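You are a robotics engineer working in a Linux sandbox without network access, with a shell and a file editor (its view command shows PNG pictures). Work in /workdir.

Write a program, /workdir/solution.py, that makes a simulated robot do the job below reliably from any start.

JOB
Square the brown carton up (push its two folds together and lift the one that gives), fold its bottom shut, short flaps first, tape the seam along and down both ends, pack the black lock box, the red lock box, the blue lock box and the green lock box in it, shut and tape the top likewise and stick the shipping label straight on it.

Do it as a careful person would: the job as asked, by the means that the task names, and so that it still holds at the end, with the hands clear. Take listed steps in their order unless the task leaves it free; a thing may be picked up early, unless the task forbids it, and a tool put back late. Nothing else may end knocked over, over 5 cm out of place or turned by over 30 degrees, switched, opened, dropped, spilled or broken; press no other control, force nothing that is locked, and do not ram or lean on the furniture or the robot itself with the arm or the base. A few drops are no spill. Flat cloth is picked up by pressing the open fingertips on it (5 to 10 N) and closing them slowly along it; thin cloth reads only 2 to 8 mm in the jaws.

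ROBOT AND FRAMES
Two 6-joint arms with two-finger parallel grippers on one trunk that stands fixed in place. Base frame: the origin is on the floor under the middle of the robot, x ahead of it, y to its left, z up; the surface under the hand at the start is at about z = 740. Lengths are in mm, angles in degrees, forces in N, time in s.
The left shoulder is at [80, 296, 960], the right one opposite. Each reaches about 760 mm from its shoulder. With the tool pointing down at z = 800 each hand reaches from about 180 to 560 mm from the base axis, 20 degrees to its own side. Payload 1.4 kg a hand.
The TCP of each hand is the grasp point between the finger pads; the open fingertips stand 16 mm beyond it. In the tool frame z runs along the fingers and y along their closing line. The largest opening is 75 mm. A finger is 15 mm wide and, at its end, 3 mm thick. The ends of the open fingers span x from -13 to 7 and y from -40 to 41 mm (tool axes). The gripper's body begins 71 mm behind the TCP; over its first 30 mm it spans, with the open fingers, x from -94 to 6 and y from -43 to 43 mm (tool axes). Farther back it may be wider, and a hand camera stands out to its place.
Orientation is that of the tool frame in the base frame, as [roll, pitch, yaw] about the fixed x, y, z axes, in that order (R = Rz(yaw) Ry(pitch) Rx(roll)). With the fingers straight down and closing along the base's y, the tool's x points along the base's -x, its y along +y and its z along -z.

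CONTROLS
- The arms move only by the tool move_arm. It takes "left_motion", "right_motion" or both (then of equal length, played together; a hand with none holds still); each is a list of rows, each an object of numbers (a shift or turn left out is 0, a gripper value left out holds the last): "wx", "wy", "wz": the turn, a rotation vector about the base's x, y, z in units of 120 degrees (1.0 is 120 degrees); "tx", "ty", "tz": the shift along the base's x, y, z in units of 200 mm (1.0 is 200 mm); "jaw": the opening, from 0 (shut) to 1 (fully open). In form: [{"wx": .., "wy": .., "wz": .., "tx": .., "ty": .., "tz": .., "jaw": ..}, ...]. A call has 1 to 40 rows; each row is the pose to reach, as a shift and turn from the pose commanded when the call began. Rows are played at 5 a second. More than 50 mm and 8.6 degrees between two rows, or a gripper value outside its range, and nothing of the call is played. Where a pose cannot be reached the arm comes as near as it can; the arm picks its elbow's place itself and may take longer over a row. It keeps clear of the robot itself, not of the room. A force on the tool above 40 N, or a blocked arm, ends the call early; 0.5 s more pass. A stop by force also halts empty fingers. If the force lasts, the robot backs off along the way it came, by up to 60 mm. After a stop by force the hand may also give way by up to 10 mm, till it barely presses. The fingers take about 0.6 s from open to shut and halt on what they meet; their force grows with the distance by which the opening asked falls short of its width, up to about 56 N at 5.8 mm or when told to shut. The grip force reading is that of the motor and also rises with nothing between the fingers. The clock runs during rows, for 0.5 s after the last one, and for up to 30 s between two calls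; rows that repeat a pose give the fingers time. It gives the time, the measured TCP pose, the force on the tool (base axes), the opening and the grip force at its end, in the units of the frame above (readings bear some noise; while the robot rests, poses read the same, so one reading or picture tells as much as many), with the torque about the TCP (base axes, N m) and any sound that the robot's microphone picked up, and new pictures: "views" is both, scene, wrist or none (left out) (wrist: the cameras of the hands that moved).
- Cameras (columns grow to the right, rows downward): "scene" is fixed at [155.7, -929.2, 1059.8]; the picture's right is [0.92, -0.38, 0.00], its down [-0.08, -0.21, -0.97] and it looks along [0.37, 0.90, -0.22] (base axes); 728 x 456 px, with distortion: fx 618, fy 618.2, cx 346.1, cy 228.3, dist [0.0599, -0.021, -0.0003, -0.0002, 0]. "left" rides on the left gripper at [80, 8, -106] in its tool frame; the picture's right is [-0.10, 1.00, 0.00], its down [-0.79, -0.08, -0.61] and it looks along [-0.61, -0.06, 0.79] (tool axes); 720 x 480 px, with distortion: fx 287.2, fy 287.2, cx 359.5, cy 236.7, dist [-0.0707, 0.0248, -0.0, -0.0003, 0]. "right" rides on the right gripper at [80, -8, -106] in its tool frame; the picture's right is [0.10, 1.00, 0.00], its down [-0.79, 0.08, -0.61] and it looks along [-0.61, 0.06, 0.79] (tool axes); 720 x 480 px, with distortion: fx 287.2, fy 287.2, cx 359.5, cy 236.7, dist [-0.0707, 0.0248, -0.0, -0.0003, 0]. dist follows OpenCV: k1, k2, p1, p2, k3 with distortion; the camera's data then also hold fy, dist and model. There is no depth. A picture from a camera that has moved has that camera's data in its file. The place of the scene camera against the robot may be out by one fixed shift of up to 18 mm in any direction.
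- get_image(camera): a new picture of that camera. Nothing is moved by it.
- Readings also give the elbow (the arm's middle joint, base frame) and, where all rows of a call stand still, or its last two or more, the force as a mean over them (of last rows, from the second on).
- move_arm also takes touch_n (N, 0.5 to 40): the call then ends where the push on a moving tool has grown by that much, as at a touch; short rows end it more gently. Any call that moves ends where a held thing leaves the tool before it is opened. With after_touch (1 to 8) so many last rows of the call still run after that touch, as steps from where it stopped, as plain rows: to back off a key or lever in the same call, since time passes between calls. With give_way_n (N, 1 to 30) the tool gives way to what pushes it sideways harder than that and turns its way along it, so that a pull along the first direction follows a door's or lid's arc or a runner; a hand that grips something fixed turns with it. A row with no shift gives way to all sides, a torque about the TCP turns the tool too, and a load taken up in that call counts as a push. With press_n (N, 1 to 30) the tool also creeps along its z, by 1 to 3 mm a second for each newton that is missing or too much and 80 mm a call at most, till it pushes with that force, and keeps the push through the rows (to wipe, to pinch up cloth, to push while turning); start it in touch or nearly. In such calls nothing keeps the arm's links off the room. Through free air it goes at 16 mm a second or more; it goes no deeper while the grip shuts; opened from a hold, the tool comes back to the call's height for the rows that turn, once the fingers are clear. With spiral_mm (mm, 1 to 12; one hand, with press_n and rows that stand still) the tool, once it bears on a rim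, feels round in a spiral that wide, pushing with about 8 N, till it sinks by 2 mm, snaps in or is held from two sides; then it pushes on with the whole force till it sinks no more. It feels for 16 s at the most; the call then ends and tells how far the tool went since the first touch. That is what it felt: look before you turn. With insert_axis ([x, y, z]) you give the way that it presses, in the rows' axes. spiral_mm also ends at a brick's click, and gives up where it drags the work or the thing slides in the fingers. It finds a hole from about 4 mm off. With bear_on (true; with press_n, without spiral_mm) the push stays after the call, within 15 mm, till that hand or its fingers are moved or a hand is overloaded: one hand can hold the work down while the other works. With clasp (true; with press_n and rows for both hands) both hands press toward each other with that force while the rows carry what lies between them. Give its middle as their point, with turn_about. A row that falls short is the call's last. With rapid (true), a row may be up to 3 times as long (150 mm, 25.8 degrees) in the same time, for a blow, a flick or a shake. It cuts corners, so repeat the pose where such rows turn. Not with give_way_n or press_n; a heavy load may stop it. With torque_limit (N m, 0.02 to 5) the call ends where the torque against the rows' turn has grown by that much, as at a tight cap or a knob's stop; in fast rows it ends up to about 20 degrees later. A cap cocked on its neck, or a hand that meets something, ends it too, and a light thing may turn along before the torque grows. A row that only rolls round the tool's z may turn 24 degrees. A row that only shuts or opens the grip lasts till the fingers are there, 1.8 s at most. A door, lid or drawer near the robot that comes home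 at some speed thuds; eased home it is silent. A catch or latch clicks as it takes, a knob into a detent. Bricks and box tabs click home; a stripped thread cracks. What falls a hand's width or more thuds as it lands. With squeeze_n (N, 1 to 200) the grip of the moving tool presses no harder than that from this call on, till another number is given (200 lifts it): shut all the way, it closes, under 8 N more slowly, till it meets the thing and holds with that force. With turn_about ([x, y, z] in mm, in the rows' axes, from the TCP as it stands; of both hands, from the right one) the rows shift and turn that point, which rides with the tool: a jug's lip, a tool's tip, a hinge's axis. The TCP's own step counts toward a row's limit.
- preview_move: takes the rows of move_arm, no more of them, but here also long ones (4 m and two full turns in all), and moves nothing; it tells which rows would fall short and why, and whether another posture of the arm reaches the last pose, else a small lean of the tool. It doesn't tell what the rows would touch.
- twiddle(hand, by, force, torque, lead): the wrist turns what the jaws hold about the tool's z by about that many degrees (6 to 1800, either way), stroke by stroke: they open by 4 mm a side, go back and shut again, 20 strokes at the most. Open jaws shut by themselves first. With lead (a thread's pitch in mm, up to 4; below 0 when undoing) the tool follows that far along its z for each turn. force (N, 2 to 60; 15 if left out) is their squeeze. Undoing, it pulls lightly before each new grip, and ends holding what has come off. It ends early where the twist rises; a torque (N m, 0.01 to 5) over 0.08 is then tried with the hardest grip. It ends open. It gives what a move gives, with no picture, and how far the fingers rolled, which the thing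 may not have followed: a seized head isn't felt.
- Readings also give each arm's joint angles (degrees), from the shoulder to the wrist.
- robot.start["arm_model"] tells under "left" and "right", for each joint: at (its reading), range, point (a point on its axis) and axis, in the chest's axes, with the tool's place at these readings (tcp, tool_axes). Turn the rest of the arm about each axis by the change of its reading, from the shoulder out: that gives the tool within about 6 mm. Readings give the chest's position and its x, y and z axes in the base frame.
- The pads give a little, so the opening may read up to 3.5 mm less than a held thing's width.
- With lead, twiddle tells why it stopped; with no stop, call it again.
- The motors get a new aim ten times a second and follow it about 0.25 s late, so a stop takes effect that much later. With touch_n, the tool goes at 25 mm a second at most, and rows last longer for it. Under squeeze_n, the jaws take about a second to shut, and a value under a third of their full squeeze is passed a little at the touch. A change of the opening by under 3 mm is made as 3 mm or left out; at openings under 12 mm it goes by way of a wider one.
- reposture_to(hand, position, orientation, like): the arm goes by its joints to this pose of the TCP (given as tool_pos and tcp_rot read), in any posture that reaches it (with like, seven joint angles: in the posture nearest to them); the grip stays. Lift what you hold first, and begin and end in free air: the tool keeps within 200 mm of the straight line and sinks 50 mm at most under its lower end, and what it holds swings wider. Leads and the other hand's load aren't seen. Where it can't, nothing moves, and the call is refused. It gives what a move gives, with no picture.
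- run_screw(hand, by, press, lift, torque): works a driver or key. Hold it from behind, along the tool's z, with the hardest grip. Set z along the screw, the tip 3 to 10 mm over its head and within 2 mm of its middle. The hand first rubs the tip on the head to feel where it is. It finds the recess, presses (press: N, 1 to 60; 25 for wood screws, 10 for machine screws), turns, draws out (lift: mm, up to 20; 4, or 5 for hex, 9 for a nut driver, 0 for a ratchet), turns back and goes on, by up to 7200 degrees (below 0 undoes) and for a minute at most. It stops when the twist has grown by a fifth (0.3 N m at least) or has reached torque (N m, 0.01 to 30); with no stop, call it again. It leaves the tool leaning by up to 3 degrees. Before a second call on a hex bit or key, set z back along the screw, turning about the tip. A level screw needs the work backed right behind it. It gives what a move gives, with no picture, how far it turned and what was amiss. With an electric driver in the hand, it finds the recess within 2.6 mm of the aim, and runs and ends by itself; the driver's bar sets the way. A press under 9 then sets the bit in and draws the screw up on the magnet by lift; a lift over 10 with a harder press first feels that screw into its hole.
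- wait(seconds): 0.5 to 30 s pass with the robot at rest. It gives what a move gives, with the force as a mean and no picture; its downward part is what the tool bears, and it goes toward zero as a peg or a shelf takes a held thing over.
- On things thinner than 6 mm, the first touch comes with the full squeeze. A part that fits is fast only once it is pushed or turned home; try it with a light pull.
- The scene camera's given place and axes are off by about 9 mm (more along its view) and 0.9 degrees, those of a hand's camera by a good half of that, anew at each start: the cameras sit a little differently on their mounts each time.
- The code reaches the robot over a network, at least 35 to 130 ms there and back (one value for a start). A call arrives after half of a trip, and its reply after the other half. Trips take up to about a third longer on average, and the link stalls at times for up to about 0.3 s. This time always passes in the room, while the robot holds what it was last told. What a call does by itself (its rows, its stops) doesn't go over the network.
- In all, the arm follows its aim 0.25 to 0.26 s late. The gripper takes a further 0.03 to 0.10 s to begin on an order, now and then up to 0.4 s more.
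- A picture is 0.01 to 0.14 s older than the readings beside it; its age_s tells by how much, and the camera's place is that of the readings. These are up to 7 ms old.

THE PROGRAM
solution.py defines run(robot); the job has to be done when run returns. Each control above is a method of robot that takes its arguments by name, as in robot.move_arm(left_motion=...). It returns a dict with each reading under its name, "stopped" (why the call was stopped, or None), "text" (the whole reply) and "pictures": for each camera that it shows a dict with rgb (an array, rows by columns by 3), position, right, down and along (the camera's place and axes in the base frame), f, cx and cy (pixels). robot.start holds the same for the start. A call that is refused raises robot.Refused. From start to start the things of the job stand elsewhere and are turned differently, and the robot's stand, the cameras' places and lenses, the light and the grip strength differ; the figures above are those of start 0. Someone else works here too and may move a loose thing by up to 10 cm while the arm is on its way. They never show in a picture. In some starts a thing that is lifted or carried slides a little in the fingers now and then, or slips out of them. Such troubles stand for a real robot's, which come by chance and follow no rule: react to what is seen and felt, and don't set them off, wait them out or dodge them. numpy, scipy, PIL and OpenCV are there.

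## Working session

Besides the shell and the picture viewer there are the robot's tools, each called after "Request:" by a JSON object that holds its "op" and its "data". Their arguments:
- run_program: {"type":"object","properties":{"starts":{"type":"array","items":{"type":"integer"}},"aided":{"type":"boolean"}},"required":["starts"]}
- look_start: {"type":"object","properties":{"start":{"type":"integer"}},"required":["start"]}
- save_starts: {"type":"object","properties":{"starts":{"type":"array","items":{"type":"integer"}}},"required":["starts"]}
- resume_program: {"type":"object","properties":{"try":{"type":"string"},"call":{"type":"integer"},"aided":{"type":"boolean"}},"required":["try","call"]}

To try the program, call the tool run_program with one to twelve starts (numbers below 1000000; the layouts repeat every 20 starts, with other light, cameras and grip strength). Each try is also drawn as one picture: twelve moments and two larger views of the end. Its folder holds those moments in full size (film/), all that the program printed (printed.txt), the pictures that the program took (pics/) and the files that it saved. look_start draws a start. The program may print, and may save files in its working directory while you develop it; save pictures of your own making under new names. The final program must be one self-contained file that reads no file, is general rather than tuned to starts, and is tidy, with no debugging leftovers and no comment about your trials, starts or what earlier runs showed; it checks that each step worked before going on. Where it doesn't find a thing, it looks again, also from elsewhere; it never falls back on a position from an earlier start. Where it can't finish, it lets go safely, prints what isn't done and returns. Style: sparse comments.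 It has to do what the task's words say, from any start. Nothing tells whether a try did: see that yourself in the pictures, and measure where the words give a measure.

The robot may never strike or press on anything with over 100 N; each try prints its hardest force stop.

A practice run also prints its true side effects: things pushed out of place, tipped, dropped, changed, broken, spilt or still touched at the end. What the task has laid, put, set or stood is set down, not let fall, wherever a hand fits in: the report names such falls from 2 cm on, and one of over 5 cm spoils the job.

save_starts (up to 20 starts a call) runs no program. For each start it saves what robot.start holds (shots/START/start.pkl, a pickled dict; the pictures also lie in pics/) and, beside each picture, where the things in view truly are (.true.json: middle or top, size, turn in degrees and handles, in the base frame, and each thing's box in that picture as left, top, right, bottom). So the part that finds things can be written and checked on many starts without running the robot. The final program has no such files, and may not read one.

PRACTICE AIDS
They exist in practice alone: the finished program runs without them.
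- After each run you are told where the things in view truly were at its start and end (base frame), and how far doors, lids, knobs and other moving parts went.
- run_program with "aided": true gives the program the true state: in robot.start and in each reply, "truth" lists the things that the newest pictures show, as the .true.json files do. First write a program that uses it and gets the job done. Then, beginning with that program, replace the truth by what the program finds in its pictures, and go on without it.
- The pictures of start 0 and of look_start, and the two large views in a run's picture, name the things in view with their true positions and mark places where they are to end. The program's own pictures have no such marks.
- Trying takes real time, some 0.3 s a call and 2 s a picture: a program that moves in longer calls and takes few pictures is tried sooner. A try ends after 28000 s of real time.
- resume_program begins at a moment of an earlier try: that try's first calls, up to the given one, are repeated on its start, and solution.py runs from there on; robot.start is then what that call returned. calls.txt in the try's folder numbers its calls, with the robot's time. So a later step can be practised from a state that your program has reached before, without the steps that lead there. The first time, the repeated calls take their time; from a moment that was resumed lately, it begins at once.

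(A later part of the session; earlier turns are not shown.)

Request:
{"op": "run_program", "data": {"starts": [371,380,343,344,345,346,347,350,353,359,376,388]}}

```text
start 371: the program ran to its end; ended at 1242 s after 522 calls; force stops 0; side effects: none; picture: runs/114_start371/film.png
truly, at the start (base frame, mm): brown carton middle [377.0, -212.0, 742.0], turned -144.0 degrees; black lock box middle [431.0, 20.0, 758.0], turned 5.0 degrees; brown carton inside top [354.0, -180.0, 818.0], turned -144.0 degrees; red lock box middle [531.0, 108.0, 758.0], turned -102.0 degrees; blue lock box middle [521.0, -86.0, 758.0], turned -52.0 degrees; green lock box middle [702.0, 43.0, 758.0], turned 33.0 degrees; shipping label middle [709.0, -85.0, 815.0], turned -144.0 degrees; brown carton left bottom flap middle [358.0, -127.0, 748.0], turned to 0.0 degrees (shut 90.0, open 0.0); brown carton front bottom flap middle [328.0, -145.0, 742.0], turned to 0.0 degrees (shut 90.0, open 0.0); brown carton back bottom flap middle [207.0, -233.0, 751.0], turned to 0.0 degrees (shut 90.0, open 0.0); brown carton left wall middle [405.0, -191.0, 748.0], turned to 2.0 degrees (shut 90.0, open 0.0); brown carton back wall middle [256.0, -301.0, 751.0], turned to 178.0 degrees (shut 90.0, open 0.0); brown carton right bottom flap middle [181.0, -257.0, 744.0], turned to -0.0 degrees (shut 90.0, open 0.0); brown carton left top flap middle [453.0, -256.0, 748.0], turned to 0.0 degrees (shut 90.0, open 0.0); brown carton front top flap middle [427.0, -280.0, 742.0], turned to 0.0 degrees (shut 90.0, open 0.0); brown carton back top flap middle [306.0, -369.0, 751.0], turned to 0.0 degrees (shut 90.0, open 0.0)
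truly, at the end (base frame, mm): brown carton middle [462.0, -70.0, 787.0], turned -48.0 degrees; shipping label middle [388.0, -148.0, 835.0], turned -137.0 degrees; brown carton back top flap middle [379.0, -150.0, 833.0], turned to 90.2 degrees (shut 90.0, open 0.0); brown carton back wall middle [351.0, -176.0, 787.0], turned to 91.2 degrees (shut 90.0, open 0.0); brown carton right top flap middle [456.0, -177.0, 829.0], turned to 89.9 degrees (shut 90.0, open 0.0); blue tape gun middle [124.0, -536.0, 769.0], turned -16.0 degrees; brown carton left top flap middle [357.0, -68.0, 829.0], turned to 89.9 degrees (shut 90.0, open 0.0); brown carton back bottom flap middle [379.0, -150.0, 742.0], turned to 90.0 degrees (shut 90.0, open 0.0); brown carton right wall middle [482.0, -205.0, 787.0], turned to 88.8 degrees (shut 90.0, open 0.0); brown carton front top flap middle [434.0, -95.0, 833.0], turned to 90.2 degrees (shut 90.0, open 0.0); carton leaflet middle [545.0, -434.0, 873.0], turned -153.0 degrees; brown carton left wall middle [331.0, -40.0, 787.0], turned to 88.8 degrees (shut 90.0, open 0.0)
truly, parts that move: brown carton left bottom flap turns from 90 (shut) to 0 (open) degrees: 0 at the start, 0 to 120.1 on the way, 89.7 at the end; brown carton front bottom flap turns from 90 (shut) to 0 (open) degrees: 0 at the start, -0.1 to 90.3 on the way, 90 at the end; brown carton back bottom flap turns from 90 (shut) to 0 (open) degrees: 0 at the start, -12 to 90.3 on the way, 90 at the end; brown carton left wall turns from 90 (shut) to 0 (open) degrees: 2 at the start, 2 to 135 on the way, 88.8 at the end; brown carton back wall turns from 90 (shut) to 0 (open) degrees: 178 at the start, 45 to 178 on the way, 91.2 at the end; brown carton right bottom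 flap turns from 90 (shut) to 0 (open) degrees: -0 at the start, -0 to 123.2 on the way, 89.8 at the end; brown carton left top flap turns from 90 (shut) to 0 (open) degrees: 0 at the start, 0 to 118.9 on the way, 89.9 at the end; brown carton front top flap turns from 90 (shut) to 0 (open) degrees: 0 at the start, -16.1 to 90.3 on the way, 90.2 at the end
Trouble with squaring the carton up: an arm fell short of its aim

start 380: the program ran to its end; ended at 1030 s after 471 calls; force stops 0; side effects: none; picture: runs/114_start380/film.png
truly, at the start (base frame, mm): brown carton middle [415.0, -91.0, 742.0], turned -110.0 degrees; black lock box middle [336.0, 121.0, 758.0], turned -149.0 degrees; brown carton inside top [378.0, -78.0, 818.0], turned -110.0 degrees; red lock box middle [314.0, 288.0, 758.0], turned 158.0 degrees; blue lock box middle [522.0, 112.0, 758.0], turned 165.0 degrees; green lock box middle [478.0, 234.0, 758.0], turned -9.0 degrees; shipping label middle [679.0, 115.0, 815.0], turned -83.0 degrees; brown carton left bottom flap middle [352.0, -31.0, 748.0], turned to 0.0 degrees (shut 90.0, open 0.0); brown carton front bottom flap middle [336.0, -63.0, 742.0], turned to 0.0 degrees (shut 90.0, open 0.0); brown carton left wall middle [427.0, -58.0, 748.0], turned to 2.0 degrees (shut 90.0, open 0.0); brown carton back bottom flap middle [286.0, -204.0, 751.0], turned to 0.0 degrees (shut 90.0, open 0.0); brown carton right bottom flap middle [278.0, -239.0, 744.0], turned to -0.0 degrees (shut 90.0, open 0.0); brown carton back wall middle [365.0, -232.0, 751.0], turned to 178.0 degrees (shut 90.0, open 0.0); brown carton left top flap middle [502.0, -85.0, 748.0], turned to 0.0 degrees (shut 90.0, open 0.0);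 brown carton front top flap middle [494.0, -120.0, 742.0], turned to 0.0 degrees (shut 90.0, open 0.0); brown carton right wall middle [353.0, -266.0, 744.0], turned to 2.0 degrees (shut 90.0, open 0.0)
truly, at the end (base frame, mm): brown carton middle [470.0, -96.0, 787.0], turned -50.0 degrees; shipping label middle [394.0, -173.0, 835.0], turned -140.0 degrees; brown carton back top flap middle [381.0, -170.0, 833.0], turned to 90.2 degrees (shut 90.0, open 0.0); brown carton back wall middle [352.0, -194.0, 787.0], turned to 90.3 degrees (shut 90.0, open 0.0); brown carton right top flap middle [458.0, -202.0, 829.0], turned to 89.9 degrees (shut 90.0, open 0.0); brown carton left top flap middle [364.0, -88.0, 829.0], turned to 89.9 degrees (shut 90.0, open 0.0); brown carton back bottom flap middle [381.0, -170.0, 742.0], turned to 90.0 degrees (shut 90.0, open 0.0); brown carton front top flap middle [441.0, -120.0, 833.0], turned to 90.2 degrees (shut 90.0, open 0.0); brown carton right wall middle [482.0, -231.0, 787.0], turned to 89.7 degrees (shut 90.0, open 0.0); blue tape gun middle [457.0, -416.0, 769.0], turned 14.0 degrees; brown carton left wall middle [340.0, -59.0, 787.0], turned to 89.7 degrees (shut 90.0, open 0.0)
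truly, parts that move: brown carton left bottom flap turns from 90 (shut) to 0 (open) degrees: 0 at the start, 0 to 121.1 on the way, 89.7 at the end; brown carton front bottom flap turns from 90 (shut) to 0 (open) degrees: 0 at the start, -1.5 to 90.3 on the way, 90 at the end; brown carton left wall turns from 90 (shut) to 0 (open) degrees: 2 at the start, 2 to 91.9 on the way, 89.7 at the end; brown carton back bottom flap turns from 90 (shut) to 0 (open) degrees: 0 at the start, -11.9 to 90.3 on the way, 90 at the end; brown carton right bottom flap turns from 90 (shut) to 0 (open) degrees: -0 at the start, -0 to 125.7 on the way, 89.7 at the end; brown carton back wall turns from 90 (shut) to 0 (open) degrees: 178 at the start, 45 to 178 on the way, 90.3 at the end; brown carton left top flap turns from 90 (shut) to 0 (open) degrees: 0 at the start, 0 to 118.9 on the way, 89.9 at the end; brown carton front top flap turns from 90 (shut) to 0 (open) degrees: 0 at the start, -14.9 to 90.3 on the way, 90.2 at the end

start 343: the program ran to its end; ended at 1115 s after 495 calls; force stops 0; side effects: none; picture: runs/114_start343/film.png
truly, at the start (base frame, mm): brown carton middle [449.0, -12.0, 742.0], turned -90.0 degrees; black lock box middle [455.0, 172.0, 758.0], turned 76.0 degrees; brown carton inside top [410.0, -12.0, 818.0], turned -90.0 degrees; red lock box middle [367.0, 295.0, 758.0], turned 22.0 degrees; blue lock box middle [587.0, 175.0, 758.0], turned -74.0 degrees; green lock box middle [517.0, 300.0, 758.0], turned -6.0 degrees; shipping label middle [691.0, 159.0, 815.0], turned -93.0 degrees; brown carton front bottom flap middle [366.0, -11.0, 742.0], turned to 0.0 degrees (shut 90.0, open 0.0); brown carton left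 bottom flap middle [370.0, 24.0, 748.0], turned to 0.0 degrees (shut 90.0, open 0.0); brown carton back bottom flap middle [365.0, -161.0, 751.0], turned to 0.0 degrees (shut 90.0, open 0.0); brown carton right bottom flap middle [368.0, -196.0, 744.0], turned to -0.0 degrees (shut 90.0, open 0.0); brown carton left wall middle [450.0, 23.0, 748.0], turned to 2.0 degrees (shut 90.0, open 0.0); brown carton back wall middle [449.0, -162.0, 751.0], turned to 178.0 degrees (shut 90.0, open 0.0); brown carton right wall middle [448.0, -197.0, 744.0], turned to 2.0 degrees (shut 90.0, open 0.0); brown carton left top flap middle [530.0, 23.0, 748.0], turned to 0.0 degrees (shut 90.0, open 0.0); brown carton front top flap middle [533.0, -12.0, 742.0], turned to 0.0 degrees (shut 90.0, open 0.0)
truly, at the end (base frame, mm): shipping label middle [412.0, -168.0, 835.0], turned -140.0 degrees; brown carton back top flap middle [401.0, -167.0, 833.0], turned to 90.3 degrees (shut 90.0, open 0.0); brown carton back wall middle [372.0, -191.0, 787.0], turned to 90.4 degrees (shut 90.0, open 0.0); brown carton right top flap middle [478.0, -199.0, 829.0], turned to 89.9 degrees (shut 90.0, open 0.0); brown carton left top flap middle [384.0, -85.0, 829.0], turned to 89.9 degrees (shut 90.0, open 0.0); brown carton back bottom flap middle [401.0, -167.0, 742.0], turned to 90.0 degrees (shut 90.0, open 0.0); brown carton front top flap middle [461.0, -117.0, 833.0], turned to 90.2 degrees (shut 90.0, open 0.0); brown carton right wall middle [502.0, -229.0, 787.0], turned to 89.6 degrees (shut 90.0, open 0.0); blue tape gun middle [492.0, -389.0, 769.0], turned 1.0 degrees; brown carton left wall middle [360.0, -56.0, 787.0], turned to 89.6 degrees (shut 90.0, open 0.0)
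truly, parts that move: brown carton front bottom flap turns from 90 (shut) to 0 (open) degrees: 0 at the start, -6.8 to 90.3 on the way, 90 at the end; brown carton left bottom flap turns from 90 (shut) to 0 (open) degrees: 0 at the start, 0 to 115 on the way, 89.7 at the end; brown carton back bottom flap turns from 90 (shut) to 0 (open) degrees: 0 at the start, -13.7 to 90.3 on the way, 90 at the end; brown carton right bottom flap turns from 90 (shut) to 0 (open) degrees: -0 at the start, -0 to 116.8 on the way, 89.7 at the end; brown carton left wall turns from 90 (shut) to 0 (open) degrees: 2 at the start, 2 to 134.7 on the way, 89.6 at the end; brown carton back wall turns from 90 (shut) to 0 (open) degrees: 178 at the start, 45.3 to 178 on the way, 90.4 at the end; brown carton right wall turns from 90 (shut) to 0 (open) degrees: 2 at the start, 2 to 134.7 on the way, 89.6 at the end; brown carton left top flap turns from 90 (shut) to 0 (open) degrees: 0 at the start, 0 to 118.1 on the way, 89.9 at the end

start 344: the program ran to its end; ended at 1047 s after 468 calls; force stops 0; side effects: none; picture: runs/114_start344/film.png
truly, at the start (base frame, mm): brown carton middle [309.0, -85.0, 742.0], turned -95.0 degrees; black lock box middle [288.0, 162.0, 758.0], turned 129.0 degrees; brown carton inside top [269.0, -81.0, 818.0], turned -95.0 degrees; red lock box middle [255.0, 291.0, 758.0], turned -107.0 degrees; blue lock box middle [433.0, 168.0, 758.0], turned 39.0 degrees; green lock box middle [371.0, 320.0, 758.0], turned -83.0 degrees; shipping label middle [622.0, 162.0, 815.0], turned -58.0 degrees; brown carton left wall middle [312.0, -50.0, 748.0], turned to 2.0 degrees (shut 90.0, open 0.0); brown carton left bottom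 flap middle [232.0, -42.0, 748.0], turned to 0.0 degrees (shut 90.0, open 0.0); brown carton front bottom flap middle [225.0, -77.0, 742.0], turned to 0.0 degrees (shut 90.0, open 0.0); brown carton left top flap middle [391.0, -57.0, 748.0], turned to 0.0 degrees (shut 90.0, open 0.0); brown carton front top flap middle [392.0, -93.0, 742.0], turned to 0.0 degrees (shut 90.0, open 0.0); brown carton back wall middle [294.0, -234.0, 751.0], turned to 178.0 degrees (shut 90.0, open 0.0); brown carton back bottom flap middle [211.0, -226.0, 751.0], turned to 0.0 degrees (shut 90.0, open 0.0); brown carton back top flap middle [378.0, -242.0, 751.0], turned to 0.0 degrees (shut 90.0, open 0.0); brown carton right wall middle [291.0, -269.0, 744.0], turned to 2.0 degrees (shut 90.0, open 0.0)
truly, at the end (base frame, mm): brown carton middle [462.0, -93.0, 787.0], turned -51.0 degrees; shipping label middle [387.0, -165.0, 835.0], turned -140.0 degrees; brown carton back top flap middle [374.0, -167.0, 833.0], turned to 90.2 degrees (shut 90.0, open 0.0); brown carton back wall middle [344.0, -192.0, 787.0], turned to 91.2 degrees (shut 90.0, open 0.0); brown carton right top flap middle [449.0, -200.0, 829.0], turned to 89.9 degrees (shut 90.0, open 0.0); blue tape gun middle [388.0, -430.0, 769.0], turned 10.0 degrees; brown carton left top flap middle [357.0, -84.0, 829.0], turned to 89.9 degrees (shut 90.0, open 0.0); brown carton back bottom flap middle [374.0, -167.0, 742.0], turned to 90.0 degrees (shut 90.0, open 0.0); brown carton right wall middle [474.0, -229.0, 787.0], turned to 88.8 degrees (shut 90.0, open 0.0); brown carton front top flap middle [432.0, -117.0, 833.0], turned to 90.2 degrees (shut 90.0, open 0.0); brown carton left wall middle [333.0, -55.0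, 787.0], turned to 88.8 degrees (shut 90.0, open 0.0)
truly, parts that move: brown carton left wall turns from 90 (shut) to 0 (open) degrees: 2 at the start, 2 to 134.4 on the way, 88.8 at the end; brown carton left bottom flap turns from 90 (shut) to 0 (open) degrees: 0 at the start, 0 to 121.5 on the way, 89.7 at the end; brown carton front bottom flap turns from 90 (shut) to 0 (open) degrees: 0 at the start, -0.1 to 90.3 on the way, 90.2 at the end; brown carton left top flap turns from 90 (shut) to 0 (open) degrees: 0 at the start, 0 to 119.4 on the way, 89.9 at the end; brown carton front top flap turns from 90 (shut) to 0 (open) degrees: 0 at the start, -15.3 to 90.3 on the way, 90.2 at the end; brown carton back wall turns from 90 (shut) to 0 (open) degrees: 178 at the start, 45.6 to 178 on the way, 91.2 at the end; brown carton back bottom flap turns from 90 (shut) to 0 (open) degrees: 0 at the start, -14 to 90.3 on the way, 90 at the end; brown carton back top flap turns from 90 (shut) to 0 (open) degrees: 0 at the start, -3.2 to 90.3 on the way, 90.2 at the end

start 345: the program ran to its end; ended at 1060 s after 479 calls; force stops 0; side effects: none; picture: runs/114_start345/film.png
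truly, at the start (base frame, mm): brown carton middle [379.0, -85.0, 742.0], turned -77.0 degrees; black lock box middle [487.0, 115.0, 758.0], turned 34.0 degrees; brown carton inside top [341.0, -94.0, 818.0], turned -77.0 degrees; red lock box middle [404.0, 296.0, 758.0], turned -128.0 degrees; blue lock box middle [698.0, 78.0, 758.0], turned -35.0 degrees; green lock box middle [550.0, 336.0, 758.0], turned -113.0 degrees; shipping label middle [682.0, 259.0, 815.0], turned -101.0 degrees; brown carton left bottom flap middle [294.0, -69.0, 748.0], turned to 0.0 degrees (shut 90.0, open 0.0); brown carton front bottom flap middle [297.0, -104.0, 742.0], turned to 0.0 degrees (shut 90.0, open 0.0); brown carton left wall middle [371.0, -51.0, 748.0], turned to 2.0 degrees (shut 90.0, open 0.0); brown carton left top flap middle [449.0, -33.0, 748.0], turned to 0.0 degrees (shut 90.0, open 0.0); brown carton front top flap middle [461.0, -67.0, 742.0], turned to 0.0 degrees (shut 90.0, open 0.0); brown carton back bottom flap middle [331.0, -250.0, 751.0], turned to 0.0 degrees (shut 90.0, open 0.0); brown carton back wall middle [412.0, -231.0, 751.0], turned to 178.0 degrees (shut 90.0, open 0.0); brown carton right bottom flap middle [342.0, -283.0, 744.0], turned to -0.0 degrees (shut 90.0, open 0.0); brown carton right wall middle [420.0, -266.0, 744.0], turned to 2.0 degrees (shut 90.0, open 0.0)
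truly, at the end (base frame, mm): brown carton middle [484.0, -100.0, 787.0], turned -51.0 degrees; shipping label middle [401.0, -175.0, 835.0], turned -140.0 degrees; brown carton back top flap middle [394.0, -174.0, 833.0], turned to 90.2 degrees (shut 90.0, open 0.0); brown carton back wall middle [365.0, -198.0, 787.0], turned to 90.5 degrees (shut 90.0, open 0.0); brown carton right top flap middle [470.0, -207.0, 829.0], turned to 89.9 degrees (shut 90.0, open 0.0); brown carton left top flap middle [378.0, -91.0, 829.0], turned to 89.9 degrees (shut 90.0, open 0.0); brown carton back bottom flap middle [394.0, -174.0, 742.0], turned to 90.0 degrees (shut 90.0, open 0.0); brown carton front top flap middle [454.0, -124.0, 833.0], turned to 90.2 degrees (shut 90.0, open 0.0); brown carton right wall middle [494.0, -236.0, 787.0], turned to 89.5 degrees (shut 90.0, open 0.0); brown carton left wall middle [354.0, -62.0, 787.0], turned to 89.5 degrees (shut 90.0, open 0.0); blue tape gun middle [567.0, -460.0, 769.0], turned 32.0 degrees
truly, parts that move: brown carton left bottom flap turns from 90 (shut) to 0 (open) degrees: 0 at the start, 0 to 121.8 on the way, 89.7 at the end; brown carton front bottom flap turns from 90 (shut) to 0 (open) degrees: 0 at the start, -4.3 to 90.3 on the way, 90 at the end; brown carton left wall turns from 90 (shut) to 0 (open) degrees: 2 at the start, 2 to 134.6 on the way, 89.5 at the end; brown carton left top flap turns from 90 (shut) to 0 (open) degrees: 0 at the start, 0 to 119.6 on the way, 89.9 at the end; brown carton front top flap turns from 90 (shut) to 0 (open) degrees: 0 at the start, -13.7 to 90.3 on the way, 90.2 at the end; brown carton back bottom flap turns from 90 (shut) to 0 (open) degrees: 0 at the start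, -14.5 to 90.3 on the way, 90 at the end; brown carton back wall turns from 90 (shut) to 0 (open) degrees: 178 at the start, 45.4 to 178 on the way, 90.5 at the end; brown carton right bottom flap turns from 90 (shut) to 0 (open) degrees: -0 at the start, -0 to 121.1 on the way, 89.7 at the end

start 346: the program ran to its end; ended at 1099 s after 485 calls; force stops 0; side effects: none; picture: runs/114_start346/film.png
truly, at the start (base frame, mm): brown carton middle [355.0, -82.0, 742.0], turned -91.0 degrees; black lock box middle [356.0, 122.0, 758.0], turned -10.0 degrees; brown carton inside top [315.0, -81.0, 818.0], turned -91.0 degrees; red lock box middle [367.0, 276.0, 758.0], turned -13.0 degrees; blue lock box middle [634.0, -77.0, 758.0], turned 175.0 degrees; green lock box middle [525.0, 58.0, 758.0], turned -164.0 degrees; shipping label middle [636.0, 149.0, 815.0], turned -98.0 degrees; brown carton left bottom flap middle [276.0, -46.0, 748.0], turned to 0.0 degrees (shut 90.0, open 0.0); brown carton front bottom flap middle [271.0, -81.0, 742.0], turned to 0.0 degrees (shut 90.0, open 0.0); brown carton left wall middle [356.0, -47.0, 748.0], turned to 2.0 degrees (shut 90.0, open 0.0); brown carton back bottom flap middle [269.0, -231.0, 751.0], turned to 0.0 degrees (shut 90.0, open 0.0); brown carton back wall middle [353.0, -232.0, 751.0], turned to 178.0 degrees (shut 90.0, open 0.0); brown carton left top flap middle [435.0, -48.0, 748.0], turned to 0.0 degrees (shut 90.0, open 0.0); brown carton front top flap middle [439.0, -83.0, 742.0], turned to 0.0 degrees (shut 90.0, open 0.0); brown carton right bottom flap middle [272.0, -266.0, 744.0], turned to -0.0 degrees (shut 90.0, open 0.0); brown carton right wall middle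 [352.0, -267.0, 744.0], turned to 2.0 degrees (shut 90.0, open 0.0)
truly, at the end (base frame, mm): brown carton middle [458.0, -88.0, 787.0], turned -47.0 degrees; shipping label middle [385.0, -167.0, 835.0], turned -137.0 degrees; brown carton back top flap middle [374.0, -167.0, 833.0], turned to 90.2 degrees (shut 90.0, open 0.0); brown carton back wall middle [346.0, -193.0, 787.0], turned to 90.5 degrees (shut 90.0, open 0.0); brown carton right top flap middle [452.0, -195.0, 829.0], turned to 89.9 degrees (shut 90.0, open 0.0); brown carton left top flap middle [353.0, -86.0, 829.0], turned to 89.9 degrees (shut 90.0, open 0.0); brown carton back bottom flap middle [374.0, -167.0, 742.0], turned to 90.0 degrees (shut 90.0, open 0.0); brown carton front top flap middle [430.0, -114.0, 833.0], turned to 90.2 degrees (shut 90.0, open 0.0); brown carton right wall middle [478.0, -223.0, 787.0], turned to 89.5 degrees (shut 90.0, open 0.0); brown carton left wall middle [327.0, -58.0, 787.0], turned to 89.5 degrees (shut 90.0, open 0.0); blue tape gun middle [462.0, -525.0, 769.0], turned 7.0 degrees
truly, parts that move: brown carton left bottom flap turns from 90 (shut) to 0 (open) degrees: 0 at the start, 0 to 121.2 on the way, 89.7 at the end; brown carton front bottom flap turns from 90 (shut) to 0 (open) degrees: 0 at the start, -2 to 90.3 on the way, 90 at the end; brown carton left wall turns from 90 (shut) to 0 (open) degrees: 2 at the start, 2 to 135 on the way, 89.5 at the end; brown carton back bottom flap turns from 90 (shut) to 0 (open) degrees: 0 at the start, -14.3 to 90.3 on the way, 90 at the end; brown carton back wall turns from 90 (shut) to 0 (open) degrees: 178 at the start, 45 to 178 on the way, 90.5 at the end; brown carton left top flap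 turns from 90 (shut) to 0 (open) degrees: 0 at the start, 0 to 119.5 on the way, 89.9 at the end; brown carton front top flap turns from 90 (shut) to 0 (open) degrees: 0 at the start, -16 to 90.3 on the way, 90.2 at the end; brown carton right bottom flap turns from 90 (shut) to 0 (open) degrees: -0 at the start, -0 to 122.2 on the way, 89.7 at the end

start 347: the program ran to its end; ended at 1053 s after 497 calls; force stops 0; side effects: none; picture: runs/114_start347/film.png
truly, at the start (base frame, mm): brown carton middle [523.0, -95.0, 742.0], turned -87.0 degrees; black lock box middle [445.0, 103.0, 758.0], turned -2.0 degrees; brown carton inside top [483.0, -97.0, 818.0], turned -87.0 degrees; red lock box middle [380.0, 206.0, 758.0], turned 46.0 degrees; blue lock box middle [571.0, 100.0, 758.0], turned 88.0 degrees; green lock box middle [486.0, 235.0, 758.0], turned 84.0 degrees; shipping label middle [693.0, 87.0, 815.0], turned -74.0 degrees; brown carton front bottom flap middle [439.0, -100.0, 742.0], turned to 0.0 degrees (shut 90.0, open 0.0); brown carton left bottom flap middle [441.0, -64.0, 748.0], turned to 0.0 degrees (shut 90.0, open 0.0); brown carton back bottom flap middle [448.0, -249.0, 751.0], turned to 0.0 degrees (shut 90.0, open 0.0); brown carton left wall middle [520.0, -60.0, 748.0], turned to 2.0 degrees (shut 90.0, open 0.0); brown carton right bottom flap middle [454.0, -284.0, 744.0], turned to -0.0 degrees (shut 90.0, open 0.0); brown carton back wall middle [532.0, -244.0, 751.0], turned to 178.0 degrees (shut 90.0, open 0.0); brown carton right wall middle [534.0, -280.0, 744.0], turned to 2.0 degrees (shut 90.0, open 0.0); brown carton left top flap middle [600.0, -55.0, 748.0], turned to 0.0 degrees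 (shut 90.0, open 0.0); brown carton front top flap middle [606.0, -90.0, 742.0], turned to 0.0 degrees (shut 90.0, open 0.0)
truly, at the end (base frame, mm): brown carton middle [493.0, -93.0, 787.0], turned -50.0 degrees; shipping label middle [418.0, -171.0, 835.0], turned -139.0 degrees; brown carton back top flap middle [406.0, -169.0, 833.0], turned to 90.2 degrees (shut 90.0, open 0.0); brown carton back wall middle [377.0, -194.0, 787.0], turned to 90.6 degrees (shut 90.0, open 0.0); brown carton right top flap middle [483.0, -200.0, 829.0], turned to 89.9 degrees (shut 90.0, open 0.0); brown carton left top flap middle [388.0, -87.0, 829.0], turned to 89.9 degrees (shut 90.0, open 0.0); brown carton back bottom flap middle [406.0, -169.0, 742.0], turned to 90.0 degrees (shut 90.0, open 0.0); brown carton front top flap middle [464.0, -118.0, 833.0], turned to 90.2 degrees (shut 90.0, open 0.0); brown carton right wall middle [508.0, -229.0, 787.0], turned to 89.4 degrees (shut 90.0, open 0.0); brown carton left wall middle [363.0, -58.0, 787.0], turned to 89.4 degrees (shut 90.0, open 0.0); blue tape gun middle [486.0, -499.0, 769.0], turned 7.0 degrees
truly, parts that move: brown carton front bottom flap turns from 90 (shut) to 0 (open) degrees: 0 at the start, -4.7 to 90.3 on the way, 90 at the end; brown carton left bottom flap turns from 90 (shut) to 0 (open) degrees: 0 at the start, 0 to 118.9 on the way, 89.7 at the end; brown carton back bottom flap turns from 90 (shut) to 0 (open) degrees: 0 at the start, -14.1 to 90.3 on the way, 90 at the end; brown carton left wall turns from 90 (shut) to 0 (open) degrees: 2 at the start, 2 to 89.6 on the way, 89.4 at the end; brown carton right bottom flap turns from 90 (shut) to 0 (open) degrees: -0 at the start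, -0.4 to 120.6 on the way, 89.7 at the end; brown carton back wall turns from 90 (shut) to 0 (open) degrees: 178 at the start, 46.8 to 178 on the way, 90.6 at the end; brown carton right wall turns from 90 (shut) to 0 (open) degrees: 2 at the start, 2 to 133.2 on the way, 89.4 at the end; brown carton left top flap turns from 90 (shut) to 0 (open) degrees: 0 at the start, 0 to 120.8 on the way, 89.9 at the end

start 350: the program ran to its end; ended at 1043 s after 490 calls; force stops 0; side effects: none; picture: runs/114_start350/film.png
truly, at the start (base frame, mm): brown carton middle [430.0, -65.0, 742.0], turned -90.0 degrees; black lock box middle [611.0, 37.0, 758.0], turned 51.0 degrees; brown carton inside top [390.0, -65.0, 818.0], turned -90.0 degrees; red lock box middle [336.0, 319.0, 758.0], turned -31.0 degrees; blue lock box middle [466.0, 320.0, 758.0], turned 167.0 degrees; green lock box middle [428.0, 144.0, 758.0], turned 33.0 degrees; shipping label middle [625.0, 180.0, 815.0], turned -90.0 degrees; brown carton right bottom flap middle [350.0, -250.0, 744.0], turned to -0.0 degrees (shut 90.0, open 0.0); brown carton back bottom flap middle [346.0, -215.0, 751.0], turned to 0.0 degrees (shut 90.0, open 0.0); brown carton left bottom flap middle [350.0, -30.0, 748.0], turned to 0.0 degrees (shut 90.0, open 0.0); brown carton right wall middle [430.0, -250.0, 744.0], turned to 2.0 degrees (shut 90.0, open 0.0); blue tape gun middle [514.0, -446.0, 769.0], turned 10.0 degrees; brown carton left wall middle [430.0, -30.0, 748.0], turned to 2.0 degrees (shut 90.0, open 0.0); brown carton back wall middle [430.0, -215.0, 751.0], turned to 178.0 degrees (shut 90.0, open 0.0); brown carton front bottom flap middle [346.0, -65.0, 742.0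], turned to 0.0 degrees (shut 90.0, open 0.0); brown carton left top flap middle [510.0, -30.0, 748.0], turned to 0.0 degrees (shut 90.0, open 0.0)
truly, at the end (base frame, mm): brown carton middle [478.0, -94.0, 787.0], turned -51.0 degrees; shipping label middle [395.0, -171.0, 835.0], turned -140.0 degrees; brown carton back top flap middle [388.0, -167.0, 833.0], turned to 90.2 degrees (shut 90.0, open 0.0); brown carton back wall middle [359.0, -191.0, 787.0], turned to 90.2 degrees (shut 90.0, open 0.0); brown carton right top flap middle [465.0, -200.0, 829.0], turned to 89.9 degrees (shut 90.0, open 0.0); brown carton left top flap middle [372.0, -86.0, 829.0], turned to 89.9 degrees (shut 90.0, open 0.0); brown carton back bottom flap middle [388.0, -167.0, 742.0], turned to 90.0 degrees (shut 90.0, open 0.0); brown carton front top flap middle [448.0, -118.0, 833.0], turned to 90.2 degrees (shut 90.0, open 0.0); brown carton right wall middle [489.0, -230.0, 787.0], turned to 89.8 degrees (shut 90.0, open 0.0); brown carton left wall middle [348.0, -56.0, 787.0], turned to 89.8 degrees (shut 90.0, open 0.0); blue tape gun middle [513.0, -443.0, 769.0], turned 11.0 degrees
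truly, parts that move: brown carton right bottom flap turns from 90 (shut) to 0 (open) degrees: -0 at the start, -0 to 122 on the way, 89.7 at the end; brown carton back bottom flap turns from 90 (shut) to 0 (open) degrees: 0 at the start, -14.3 to 90.3 on the way, 90 at the end; brown carton left bottom flap turns from 90 (shut) to 0 (open) degrees: 0 at the start, 0 to 120.2 on the way, 89.7 at the end; brown carton right wall turns from 90 (shut) to 0 (open) degrees: 2 at the start, 2 to 135 on the way, 89.8 at the end; brown carton left wall turns from 90 (shut) to 0 (open) degrees: 2 at the start, 2 to 135 on the way, 89.8 at the end; brown carton back wall turns from 90 (shut) to 0 (open) degrees: 178 at the start, 45 to 178 on the way, 90.2 at the end; brown carton front bottom flap turns from 90 (shut) to 0 (open) degrees: 0 at the start, -3 to 90.3 on the way, 90 at the end; brown carton left top flap turns from 90 (shut) to 0 (open) degrees: 0 at the start, 0 to 118.9 on the way, 89.9 at the end

start 353: the program ran to its end; ended at 1060 s after 475 calls; force stops 0; side effects: none; picture: runs/114_start353/film.png
truly, at the start (base frame, mm): brown carton middle [470.0, -135.0, 742.0], turned -104.0 degrees; black lock box middle [527.0, 198.0, 758.0], turned -124.0 degrees; brown carton inside top [432.0, -125.0, 818.0], turned -104.0 degrees; red lock box middle [322.0, 85.0, 758.0], turned 173.0 degrees; blue lock box middle [528.0, 54.0, 758.0], turned 11.0 degrees; green lock box middle [340.0, 259.0, 758.0], turned -106.0 degrees; shipping label middle [650.0, 90.0, 815.0], turned -87.0 degrees; brown carton front bottom flap middle [389.0, -115.0, 742.0], turned to 0.0 degrees (shut 90.0, open 0.0); brown carton left bottom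 flap middle [401.0, -82.0, 748.0], turned to 0.0 degrees (shut 90.0, open 0.0); brown carton back bottom flap middle [353.0, -260.0, 751.0], turned to 0.0 degrees (shut 90.0, open 0.0); brown carton left wall middle [479.0, -101.0, 748.0], turned to 2.0 degrees (shut 90.0, open 0.0); brown carton right bottom flap middle [349.0, -295.0, 744.0], turned to -0.0 degrees (shut 90.0, open 0.0); brown carton back wall middle [435.0, -280.0, 751.0], turned to 178.0 degrees (shut 90.0, open 0.0); brown carton right wall middle [426.0, -315.0, 744.0], turned to 2.0 degrees (shut 90.0, open 0.0); brown carton left top flap middle [556.0, -120.0, 748.0], turned to 0.0 degrees (shut 90.0, open 0.0); brown carton front top flap middle [552.0, -155.0, 742.0], turned to 0.0 degrees (shut 90.0, open 0.0)
truly, at the end (base frame, mm): brown carton middle [461.0, -52.0, 787.0], turned -49.0 degrees; shipping label middle [386.0, -131.0, 835.0], turned -139.0 degrees; brown carton back wall middle [344.0, -153.0, 787.0], turned to 90.2 degrees (shut 90.0, open 0.0); brown carton back top flap middle [373.0, -128.0, 833.0], turned to 90.2 degrees (shut 90.0, open 0.0); brown carton right top flap middle [450.0, -159.0, 829.0], turned to 89.9 degrees (shut 90.0, open 0.0); brown carton right wall middle [475.0, -188.0, 787.0], turned to 89.8 degrees (shut 90.0, open 0.0); brown carton left top flap middle [354.0, -47.0, 829.0], turned to 89.9 degrees (shut 90.0, open 0.0); brown carton back bottom flap middle [373.0, -128.0, 742.0], turned to 90.0 degrees (shut 90.0, open 0.0); blue tape gun middle [440.0, -496.0, 769.0], turned 13.0 degrees; brown carton front top flap middle [432.0, -77.0, 833.0], turned to 90.2 degrees (shut 90.0, open 0.0); brown carton left wall middle [329.0, -18.0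, 787.0], turned to 89.8 degrees (shut 90.0, open 0.0)
truly, parts that move: brown carton front bottom flap turns from 90 (shut) to 0 (open) degrees: 0 at the start, -0.1 to 90.3 on the way, 90 at the end; brown carton left bottom flap turns from 90 (shut) to 0 (open) degrees: 0 at the start, 0 to 121.2 on the way, 89.7 at the end; brown carton back bottom flap turns from 90 (shut) to 0 (open) degrees: 0 at the start, -13.2 to 90.3 on the way, 90 at the end; brown carton left wall turns from 90 (shut) to 0 (open) degrees: 2 at the start, 2 to 135 on the way, 89.8 at the end; brown carton right bottom flap turns from 90 (shut) to 0 (open) degrees: -0 at the start, -0 to 121.3 on the way, 89.7 at the end; brown carton back wall turns from 90 (shut) to 0 (open) degrees: 178 at the start, 45 to 178 on the way, 90.2 at the end; brown carton right wall turns from 90 (shut) to 0 (open) degrees: 2 at the start, 2 to 135 on the way, 89.8 at the end; brown carton left top flap turns from 90 (shut) to 0 (open) degrees: 0 at the start, 0 to 118.8 on the way, 89.9 at the end

start 359: the program ran to its end; ended at 1183 s after 530 calls; force stops 0; side effects: none; picture: runs/114_start359/film.png
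truly, at the start (base frame, mm): brown carton middle [327.0, -166.0, 742.0], turned -119.0 degrees; black lock box middle [467.0, -10.0, 758.0], turned -30.0 degrees; brown carton inside top [292.0, -146.0, 818.0], turned -119.0 degrees; red lock box middle [578.0, 158.0, 758.0], turned -157.0 degrees; blue lock box middle [649.0, 34.0, 758.0], turned -91.0 degrees; green lock box middle [581.0, -233.0, 758.0], turned 19.0 degrees; shipping label middle [676.0, -105.0, 815.0], turned -145.0 degrees; brown carton back wall middle [254.0, -297.0, 751.0], turned to 178.0 degrees (shut 90.0, open 0.0); brown carton back top flap middle [327.0, -337.0, 751.0], turned to 0.0 degrees (shut 90.0, open 0.0); brown carton front top flap middle [400.0, -207.0, 742.0], turned to 0.0 degrees (shut 90.0, open 0.0); brown carton left wall middle [344.0, -135.0, 748.0], turned to 2.0 degrees (shut 90.0, open 0.0); brown carton left top flap middle [414.0, -174.0, 748.0], turned to 0.0 degrees (shut 90.0, open 0.0); brown carton back bottom flap middle [181.0, -256.0, 751.0], turned to 0.0 degrees (shut 90.0, open 0.0); brown carton front bottom flap middle [254.0, -125.0, 742.0], turned to 0.0 degrees (shut 90.0, open 0.0); brown carton left bottom flap middle [274.0, -96.0, 748.0], turned to 0.0 degrees (shut 90.0, open 0.0); blue tape gun middle [116.0, -532.0, 769.0], turned -34.0 degrees
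truly, at the end (base frame, mm): brown carton middle [461.0, -129.0, 787.0], turned -51.0 degrees; shipping label middle [386.0, -203.0, 835.0], turned -140.0 degrees; brown carton back top flap middle [371.0, -203.0, 833.0], turned to 90.2 degrees (shut 90.0, open 0.0); brown carton back wall middle [341.0, -227.0, 787.0], turned to 90.5 degrees (shut 90.0, open 0.0); brown carton right top flap middle [447.0, -236.0, 829.0], turned to 89.9 degrees (shut 90.0, open 0.0); brown carton left top flap middle [355.0, -121.0, 829.0], turned to 89.9 degrees (shut 90.0, open 0.0); brown carton front top flap middle [431.0, -153.0, 833.0], turned to 90.2 degrees (shut 90.0, open 0.0); brown carton back bottom flap middle [371.0, -203.0, 742.0], turned to 90.0 degrees (shut 90.0, open 0.0); brown carton right wall middle [471.0, -265.0, 787.0], turned to 89.5 degrees (shut 90.0, open 0.0); blue tape gun middle [115.0, -531.0, 769.0], turned -36.0 degrees; brown carton left wall middle [331.0, -91.0, 787.0], turned to 89.5 degrees (shut 90.0, open 0.0); carton leaflet middle [537.0, -563.0, 873.0], turned -145.0 degrees
truly, parts that move: brown carton back wall turns from 90 (shut) to 0 (open) degrees: 178 at the start, 45 to 178 on the way, 90.5 at the end; brown carton back top flap turns from 90 (shut) to 0 (open) degrees: 0 at the start, -0.6 to 90.3 on the way, 90.2 at the end; brown carton front top flap turns from 90 (shut) to 0 (open) degrees: 0 at the start, -16 to 90.3 on the way, 90.2 at the end; brown carton left wall turns from 90 (shut) to 0 (open) degrees: 2 at the start, 2 to 91.9 on the way, 89.5 at the end; brown carton left top flap turns from 90 (shut) to 0 (open) degrees: 0 at the start, 0 to 119.2 on the way, 89.9 at the end; brown carton back bottom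 flap turns from 90 (shut) to 0 (open) degrees: 0 at the start, -12.4 to 90.3 on the way, 90 at the end; brown carton front bottom flap turns from 90 (shut) to 0 (open) degrees: 0 at the start, -1.9 to 90.3 on the way, 90 at the end; brown carton left bottom flap turns from 90 (shut) to 0 (open) degrees: 0 at the start, 0 to 119.7 on the way, 89.7 at the end

start 376: the program ran to its end; ended at 1390 s after 583 calls; force stops 0; side effects: none; picture: runs/114_start376/film.png
truly, at the start (base frame, mm): brown carton middle [283.0, -119.0, 742.0], turned -82.0 degrees; black lock box middle [450.0, 105.0, 758.0], turned -17.0 degrees; brown carton inside top [244.0, -125.0, 818.0], turned -82.0 degrees; red lock box middle [338.0, 258.0, 758.0], turned 2.0 degrees; blue lock box middle [576.0, -11.0, 758.0], turned -156.0 degrees; green lock box middle [289.0, 87.0, 758.0], turned -9.0 degrees; shipping label middle [461.0, 264.0, 815.0], turned -117.0 degrees; brown carton left top flap middle [358.0, -74.0, 748.0], turned to 0.0 degrees (shut 90.0, open 0.0); brown carton left wall middle [279.0, -85.0, 748.0], turned to 2.0 degrees (shut 90.0, open 0.0); brown carton front top flap middle [366.0, -108.0, 742.0], turned to 0.0 degrees (shut 90.0, open 0.0); label feeder middle [484.0, 253.0, 777.0], turned -117.0 degrees; brown carton left bottom flap middle [199.0, -95.0, 748.0], turned to 0.0 degrees (shut 90.0, open 0.0); brown carton front bottom flap middle [200.0, -131.0, 742.0], turned to 0.0 degrees (shut 90.0, open 0.0); brown carton back top flap middle [386.0, -257.0, 751.0], turned to 0.0 degrees (shut 90.0, open 0.0); brown carton back wall middle [303.0, -268.0, 751.0], turned to 178.0 degrees (shut 90.0, open 0.0); brown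 carton back bottom flap middle [220.0, -279.0, 751.0], turned to 0.0 degrees (shut 90.0, open 0.0)
truly, at the end (base frame, mm): brown carton middle [479.0, -98.0, 787.0], turned -51.0 degrees; shipping label middle [401.0, -173.0, 835.0], turned -141.0 degrees; brown carton back top flap middle [389.0, -171.0, 833.0], turned to 90.2 degrees (shut 90.0, open 0.0); brown carton back wall middle [360.0, -195.0, 787.0], turned to 90.3 degrees (shut 90.0, open 0.0); blue tape gun middle [379.0, -459.0, 769.0], turned 14.0 degrees; brown carton right top flap middle [465.0, -204.0, 829.0], turned to 89.9 degrees (shut 90.0, open 0.0); brown carton left top flap middle [373.0, -89.0, 829.0], turned to 89.9 degrees (shut 90.0, open 0.0); brown carton back bottom flap middle [389.0, -171.0, 742.0], turned to 90.0 degrees (shut 90.0, open 0.0); brown carton right wall middle [489.0, -234.0, 787.0], turned to 89.7 degrees (shut 90.0, open 0.0); brown carton front top flap middle [449.0, -122.0, 833.0], turned to 90.2 degrees (shut 90.0, open 0.0); label feeder middle [484.0, 253.0, 777.0], turned -117.0 degrees; brown carton left wall middle [349.0, -59.0, 787.0], turned to 89.7 degrees (shut 90.0, open 0.0)
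truly, parts that move: brown carton left top flap turns from 90 (shut) to 0 (open) degrees: 0 at the start, 0 to 117.6 on the way, 89.9 at the end; brown carton left wall turns from 90 (shut) to 0 (open) degrees: 2 at the start, 2 to 91.9 on the way, 89.7 at the end; brown carton front top flap turns from 90 (shut) to 0 (open) degrees: 0 at the start, -14.6 to 90.3 on the way, 90.2 at the end; brown carton left bottom flap turns from 90 (shut) to 0 (open) degrees: 0 at the start, 0 to 121.3 on the way, 89.7 at the end; brown carton front bottom flap turns from 90 (shut) to 0 (open) degrees: 0 at the start, 0 to 90.3 on the way, 90 at the end; brown carton back top flap turns from 90 (shut) to 0 (open) degrees: 0 at the start, -1.5 to 90.3 on the way, 90.2 at the end; brown carton back wall turns from 90 (shut) to 0 (open) degrees: 178 at the start, 45 to 178 on the way, 90.3 at the end; brown carton back bottom flap turns from 90 (shut) to 0 (open) degrees: 0 at the start, -14.5 to 90.3 on the way, 90 at the end
Trouble with packing the boxes: the red box cannot be packed
Trouble with packing the boxes: stopped in row 5 (right hand): the held thing left the tool; the commanded pose is now the measured one

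start 388: the program ran to its end; ended at 1163 s after 528 calls; force stops 0; side effects: none; picture: runs/114_start388/film.png
truly, at the start (base frame, mm): brown carton middle [354.0, -147.0, 742.0], turned -62.0 degrees; black lock box middle [311.0, 46.0, 758.0], turned -171.0 degrees; brown carton inside top [319.0, -166.0, 818.0], turned -62.0 degrees; red lock box middle [310.0, 198.0, 758.0], turned 73.0 degrees; blue lock box middle [492.0, 44.0, 758.0], turned -3.0 degrees; green lock box middle [535.0, 201.0, 758.0], turned 133.0 degrees; shipping label middle [624.0, 54.0, 815.0], turned -89.0 degrees; brown carton left bottom flap middle [267.0, -154.0, 748.0], turned to 0.0 degrees (shut 90.0, open 0.0); brown carton left wall middle [337.0, -116.0, 748.0], turned to 2.0 degrees (shut 90.0, open 0.0); brown carton front bottom flap middle [280.0, -187.0, 742.0], turned to 0.0 degrees (shut 90.0, open 0.0); brown carton left top flap middle [407.0, -78.0, 748.0], turned to 0.0 degrees (shut 90.0, open 0.0); brown carton front top flap middle [428.0, -107.0, 742.0], turned to 0.0 degrees (shut 90.0, open 0.0); brown carton back bottom flap middle [351.0, -319.0, 751.0], turned to 0.0 degrees (shut 90.0, open 0.0); brown carton back wall middle [425.0, -279.0, 751.0], turned to 178.0 degrees (shut 90.0, open 0.0); brown carton back top flap middle [499.0, -239.0, 751.0], turned to 0.0 degrees (shut 90.0, open 0.0); brown carton right bottom flap middle [371.0, -348.0, 744.0], turned to -0.0 degrees (shut 90.0, open 0.0)
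truly, at the end (base frame, mm): brown carton middle [464.0, -74.0, 787.0], turned -51.0 degrees; shipping label middle [386.0, -147.0, 835.0], turned -141.0 degrees; brown carton back top flap middle [374.0, -148.0, 833.0], turned to 90.2 degrees (shut 90.0, open 0.0); brown carton back wall middle [345.0, -172.0, 787.0], turned to 90.4 degrees (shut 90.0, open 0.0); brown carton right top flap middle [450.0, -180.0, 829.0], turned to 89.9 degrees (shut 90.0, open 0.0); brown carton left top flap middle [358.0, -66.0, 829.0], turned to 89.9 degrees (shut 90.0, open 0.0); brown carton right wall middle [474.0, -210.0, 787.0], turned to 89.6 degrees (shut 90.0, open 0.0); brown carton back bottom flap middle [374.0, -148.0, 742.0], turned to 90.0 degrees (shut 90.0, open 0.0); brown carton front top flap middle [434.0, -98.0, 833.0], turned to 90.2 degrees (shut 90.0, open 0.0); brown carton left wall middle [334.0, -36.0, 787.0], turned to 89.6 degrees (shut 90.0, open 0.0); blue tape gun middle [442.0, -549.0, 769.0], turned 4.0 degrees
truly, parts that move: brown carton left bottom flap turns from 90 (shut) to 0 (open) degrees: 0 at the start, 0 to 120.5 on the way, 89.7 at the end; brown carton left wall turns from 90 (shut) to 0 (open) degrees: 2 at the start, 2 to 135 on the way, 89.6 at the end; brown carton front bottom flap turns from 90 (shut) to 0 (open) degrees: 0 at the start, -0.1 to 90.3 on the way, 90 at the end; brown carton left top flap turns from 90 (shut) to 0 (open) degrees: 0 at the start, 0 to 117.5 on the way, 89.9 at the end; brown carton front top flap turns from 90 (shut) to 0 (open) degrees: 0 at the start, -15 to 90.3 on the way, 90.2 at the end; brown carton back bottom flap turns from 90 (shut) to 0 (open) degrees: 0 at the start, -15.2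 to 90.3 on the way, 90 at the end; brown carton back wall turns from 90 (shut) to 0 (open) degrees: 178 at the start, 45 to 178 on the way, 90.4 at the end; brown carton back top flap turns from 90 (shut) to 0 (open) degrees: 0 at the start, -1.5 to 90.3 on the way, 90.2 at the end
```

```bash
cd /workdir; cmp solution.py dev/bak114/solution.py && cmp solution.py runs/114_start371/solution.py && echo same; for s in 371 380 343 344 345 346 347 350 353 359 376 388; do echo "$s: $(cat runs/114_start$s/printed.txt | tr '\n' '|')"; done; cat dev/verify.py; cat dev/inside.py; cat /tmp/in2.py; cat /tmp/ends.py
```

```text
same
371: Trouble with squaring the carton up: an arm fell short of its aim|
380: 
343: 
344: 
345: 
346: 
347: 
350: 
353: 
359: 
376: Trouble with packing the boxes: the red box cannot be packed|Trouble with packing the boxes: stopped in row 5 (right hand): the held thing left the tool; the commanded pose is now the measured one|
388: 
# verify.py run start:x,y,yaw ...  views of both end walls at the end of clean runs, and of the inside before closing
import sys, glob, json, cv2, numpy as np
run=sys.argv[1]; rows=[]
def proj(c,P):
    d=P-np.array(c['position']); v=np.stack([d@np.array(c[k]) for k in ('right','down','along')],-1)
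    x=v[...,:2]/v[...,2:]; r=(x**2).sum(-1,keepdims=True); k=c.get('dist',[0,0])
    return x*(1+k[0]*r+k[1]*r*r)*c['f']+[c['cx'],c['cy']], v[...,2]
num=lambda f:int(f.split('/')[-1].split('_')[0])
for a in sys.argv[2:]:
    s,p=a.split(':'); x,y,yaw=map(float,p.split(',')); t=np.radians(yaw)
    ex=np.array([np.cos(t),np.sin(t),0]); ey=np.array([-np.sin(t),np.cos(t),0]); ez=np.array([0,0,1.]); C=np.array([x,y,787.])
    fs=sorted(glob.glob(f'runs/{run}_start{s}/pics/*_[lr]*.json'),key=num); last=num(fs[-1]); tiles=[]; cams={f:json.load(open(f)) for f in fs}
    for name,o,n in (('far',C+111.5*ey,ey),('near',C-111.5*ey,-ey),('in',C,ez)):
        best=(-9,None)
        for f,c in cams.items():
            d=np.array(c['position'])-o; px,z=proj(c,o)
            if not (40<px[0]<680 and 50<px[1]<330 and z>0): continue
            if name=='in':
                if not (last-230<num(f)<last-120 and d@n/np.linalg.norm(d)>.93): continue
                sc=num(f)
            else:
                if num(f)<last-105: continue
                sc=(d@n)/np.linalg.norm(d)
            if sc>best[0]: best=(sc,f,px,np.linalg.norm(d))
        if best[1] is None: tiles.append(np.zeros((160,230,3),np.uint8)); continue
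        k=115/(287*(105 if name!='in' else 150)/best[3])
        im=cv2.warpAffine(cv2.imread(best[1][:-4]+'png'),np.array([[k,0,115-k*best[2][0]],[0,k,80-k*(best[2][1]-12)]]),(230,160),flags=cv2.INTER_CUBIC)
        cv2.putText(im,f"{s} {name} {best[1].split('/')[-1][:-5]}",(2,11),0,.4,(0,255,255),1); tiles.append(im)
    rows.append(np.hstack(tiles))
rows+=[0*rows[0]]*(len(rows)%2)
cv2.imwrite('v/m.png',np.vstack([np.hstack(rows[i:i+2]) for i in range(0,len(rows),2)]))
# inside.py run start:x,y ...  the last look into the carton of clean runs
import sys, glob, json, cv2, numpy as np
num=lambda f:int(f.split('/')[-1].split('_')[0]); tiles=[]
for a in sys.argv[2:]:
    s,p=a.split(':'); x,y=map(float,p.split(',')[:2]); fs=sorted(glob.glob(f'runs/{sys.argv[1]}_start{s}/pics/*_right.json'),key=num); best=None
    for f in fs:
        c=json.load(open(f)); d=np.array(c['position'])-[x,y,780]
        if num(fs[-1])*.45<num(f)<num(fs[-1])-120 and d[2]/np.linalg.norm(d)>.9 and np.linalg.norm(d)<300:
            im=cv2.imread(f[:-4]+'png'); h=cv2.cvtColor(im[:300,200:520],cv2.COLOR_BGR2HSV); sat=(h[...,1]>130)&(h[...,2]>35)
            sc=min((sat&(abs(h[...,0].astype(int)-m)<14)).sum() for m in (72,108))
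            if best is None or sc>best[0]: best=sc,f,im
    im=best[2][0:320,185:535].copy(); im=(255*(im/255.)**.7).astype(np.uint8); cv2.putText(im,f"{s} {num(best[1])}",(2,14),0,.5,(0,255,255),1); tiles.append(im)
tiles+=[0*tiles[0]]*(-len(tiles)%4)
cv2.imwrite('v/m.png',np.vstack([np.hstack(tiles[i:i+4]) for i in range(0,len(tiles),4)]))
import glob, json, cv2, numpy as np
num=lambda f:int(f.split('/')[-1].split('_')[0]); tiles=[]
for s,x,y,n in ((329,419,-141.5,406),(336,421.5,-149.5,339),(337,417,-146.5,355),(342,423,-138,354),(352,420.5,-143.5,360)):
    fs=sorted(glob.glob(f'runs/105_start{s}/pics/*_right.json'),key=num); best=None
    for f in fs:
        c=json.load(open(f)); d=np.array(c['position'])-[x,y,780]
        if num(f)<n-13 and d[2]/np.linalg.norm(d)>.88 and np.linalg.norm(d)<320: best=f
    im=cv2.imread(best[:-4]+'png')[0:320,185:535]; im=(255*(im/255.)**.7).astype(np.uint8); cv2.putText(im,f"{s} {num(best)}",(2,14),0,.5,(0,255,255),1); tiles.append(cv2.resize(im,None,fx=.8,fy=.8))
cv2.imwrite('v/m105c.png',np.hstack(tiles))
import cv2,glob,sys,numpy as np
t=[]
for d in sorted(glob.glob(f'runs/{sys.argv[1]}_start*')):
    im=cv2.imread(sorted(glob.glob(d+'/film/*'))[-1])
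    h=cv2.cvtColor(im,cv2.COLOR_BGR2HSV); m=((h[...,0]>8)&(h[...,0]<26)&(h[...,1]>70)&(h[...,2]>50)).astype(np.uint8); m[:,400:]=0; m[:150]=0
    n,l,st,c=cv2.connectedComponentsWithStats(cv2.morphologyEx(m,cv2.MORPH_OPEN,np.ones((9,9),np.uint8))); k=1+np.argmax(st[1:,4]); x,y=c[k]
    im=cv2.warpAffine(im,np.array([[2.3,0,170-2.3*x],[0,2.3,115-2.3*y]]),(340,220),flags=cv2.INTER_CUBIC)
    im=(255*(im/255.)**.75).astype(np.uint8); cv2.putText(im,d[-3:],(2,14),0,.5,(0,0,255),1); t.append(im)
t+=[0*t[0]]*(-len(t)%4)
cv2.imwrite('v/m.png',np.vstack([np.hstack(t[i:i+4]) for i in range(0,len(t),4)]))
```

```bash
cd /workdir; python3 dev/verify.py 114 371:406.5,-122.5,42 380:411,-145,40 343:431,-142,40 344:403,-142,39 345:424,-149,39 346:402.5,-140.5,43 347:435.5,-143.5,40 350:418.5,-143,39 353:402,-103,41 359:401,-178,39 376:419,-146.5,39 388:404,-123,39
```

```text
(no output)
```

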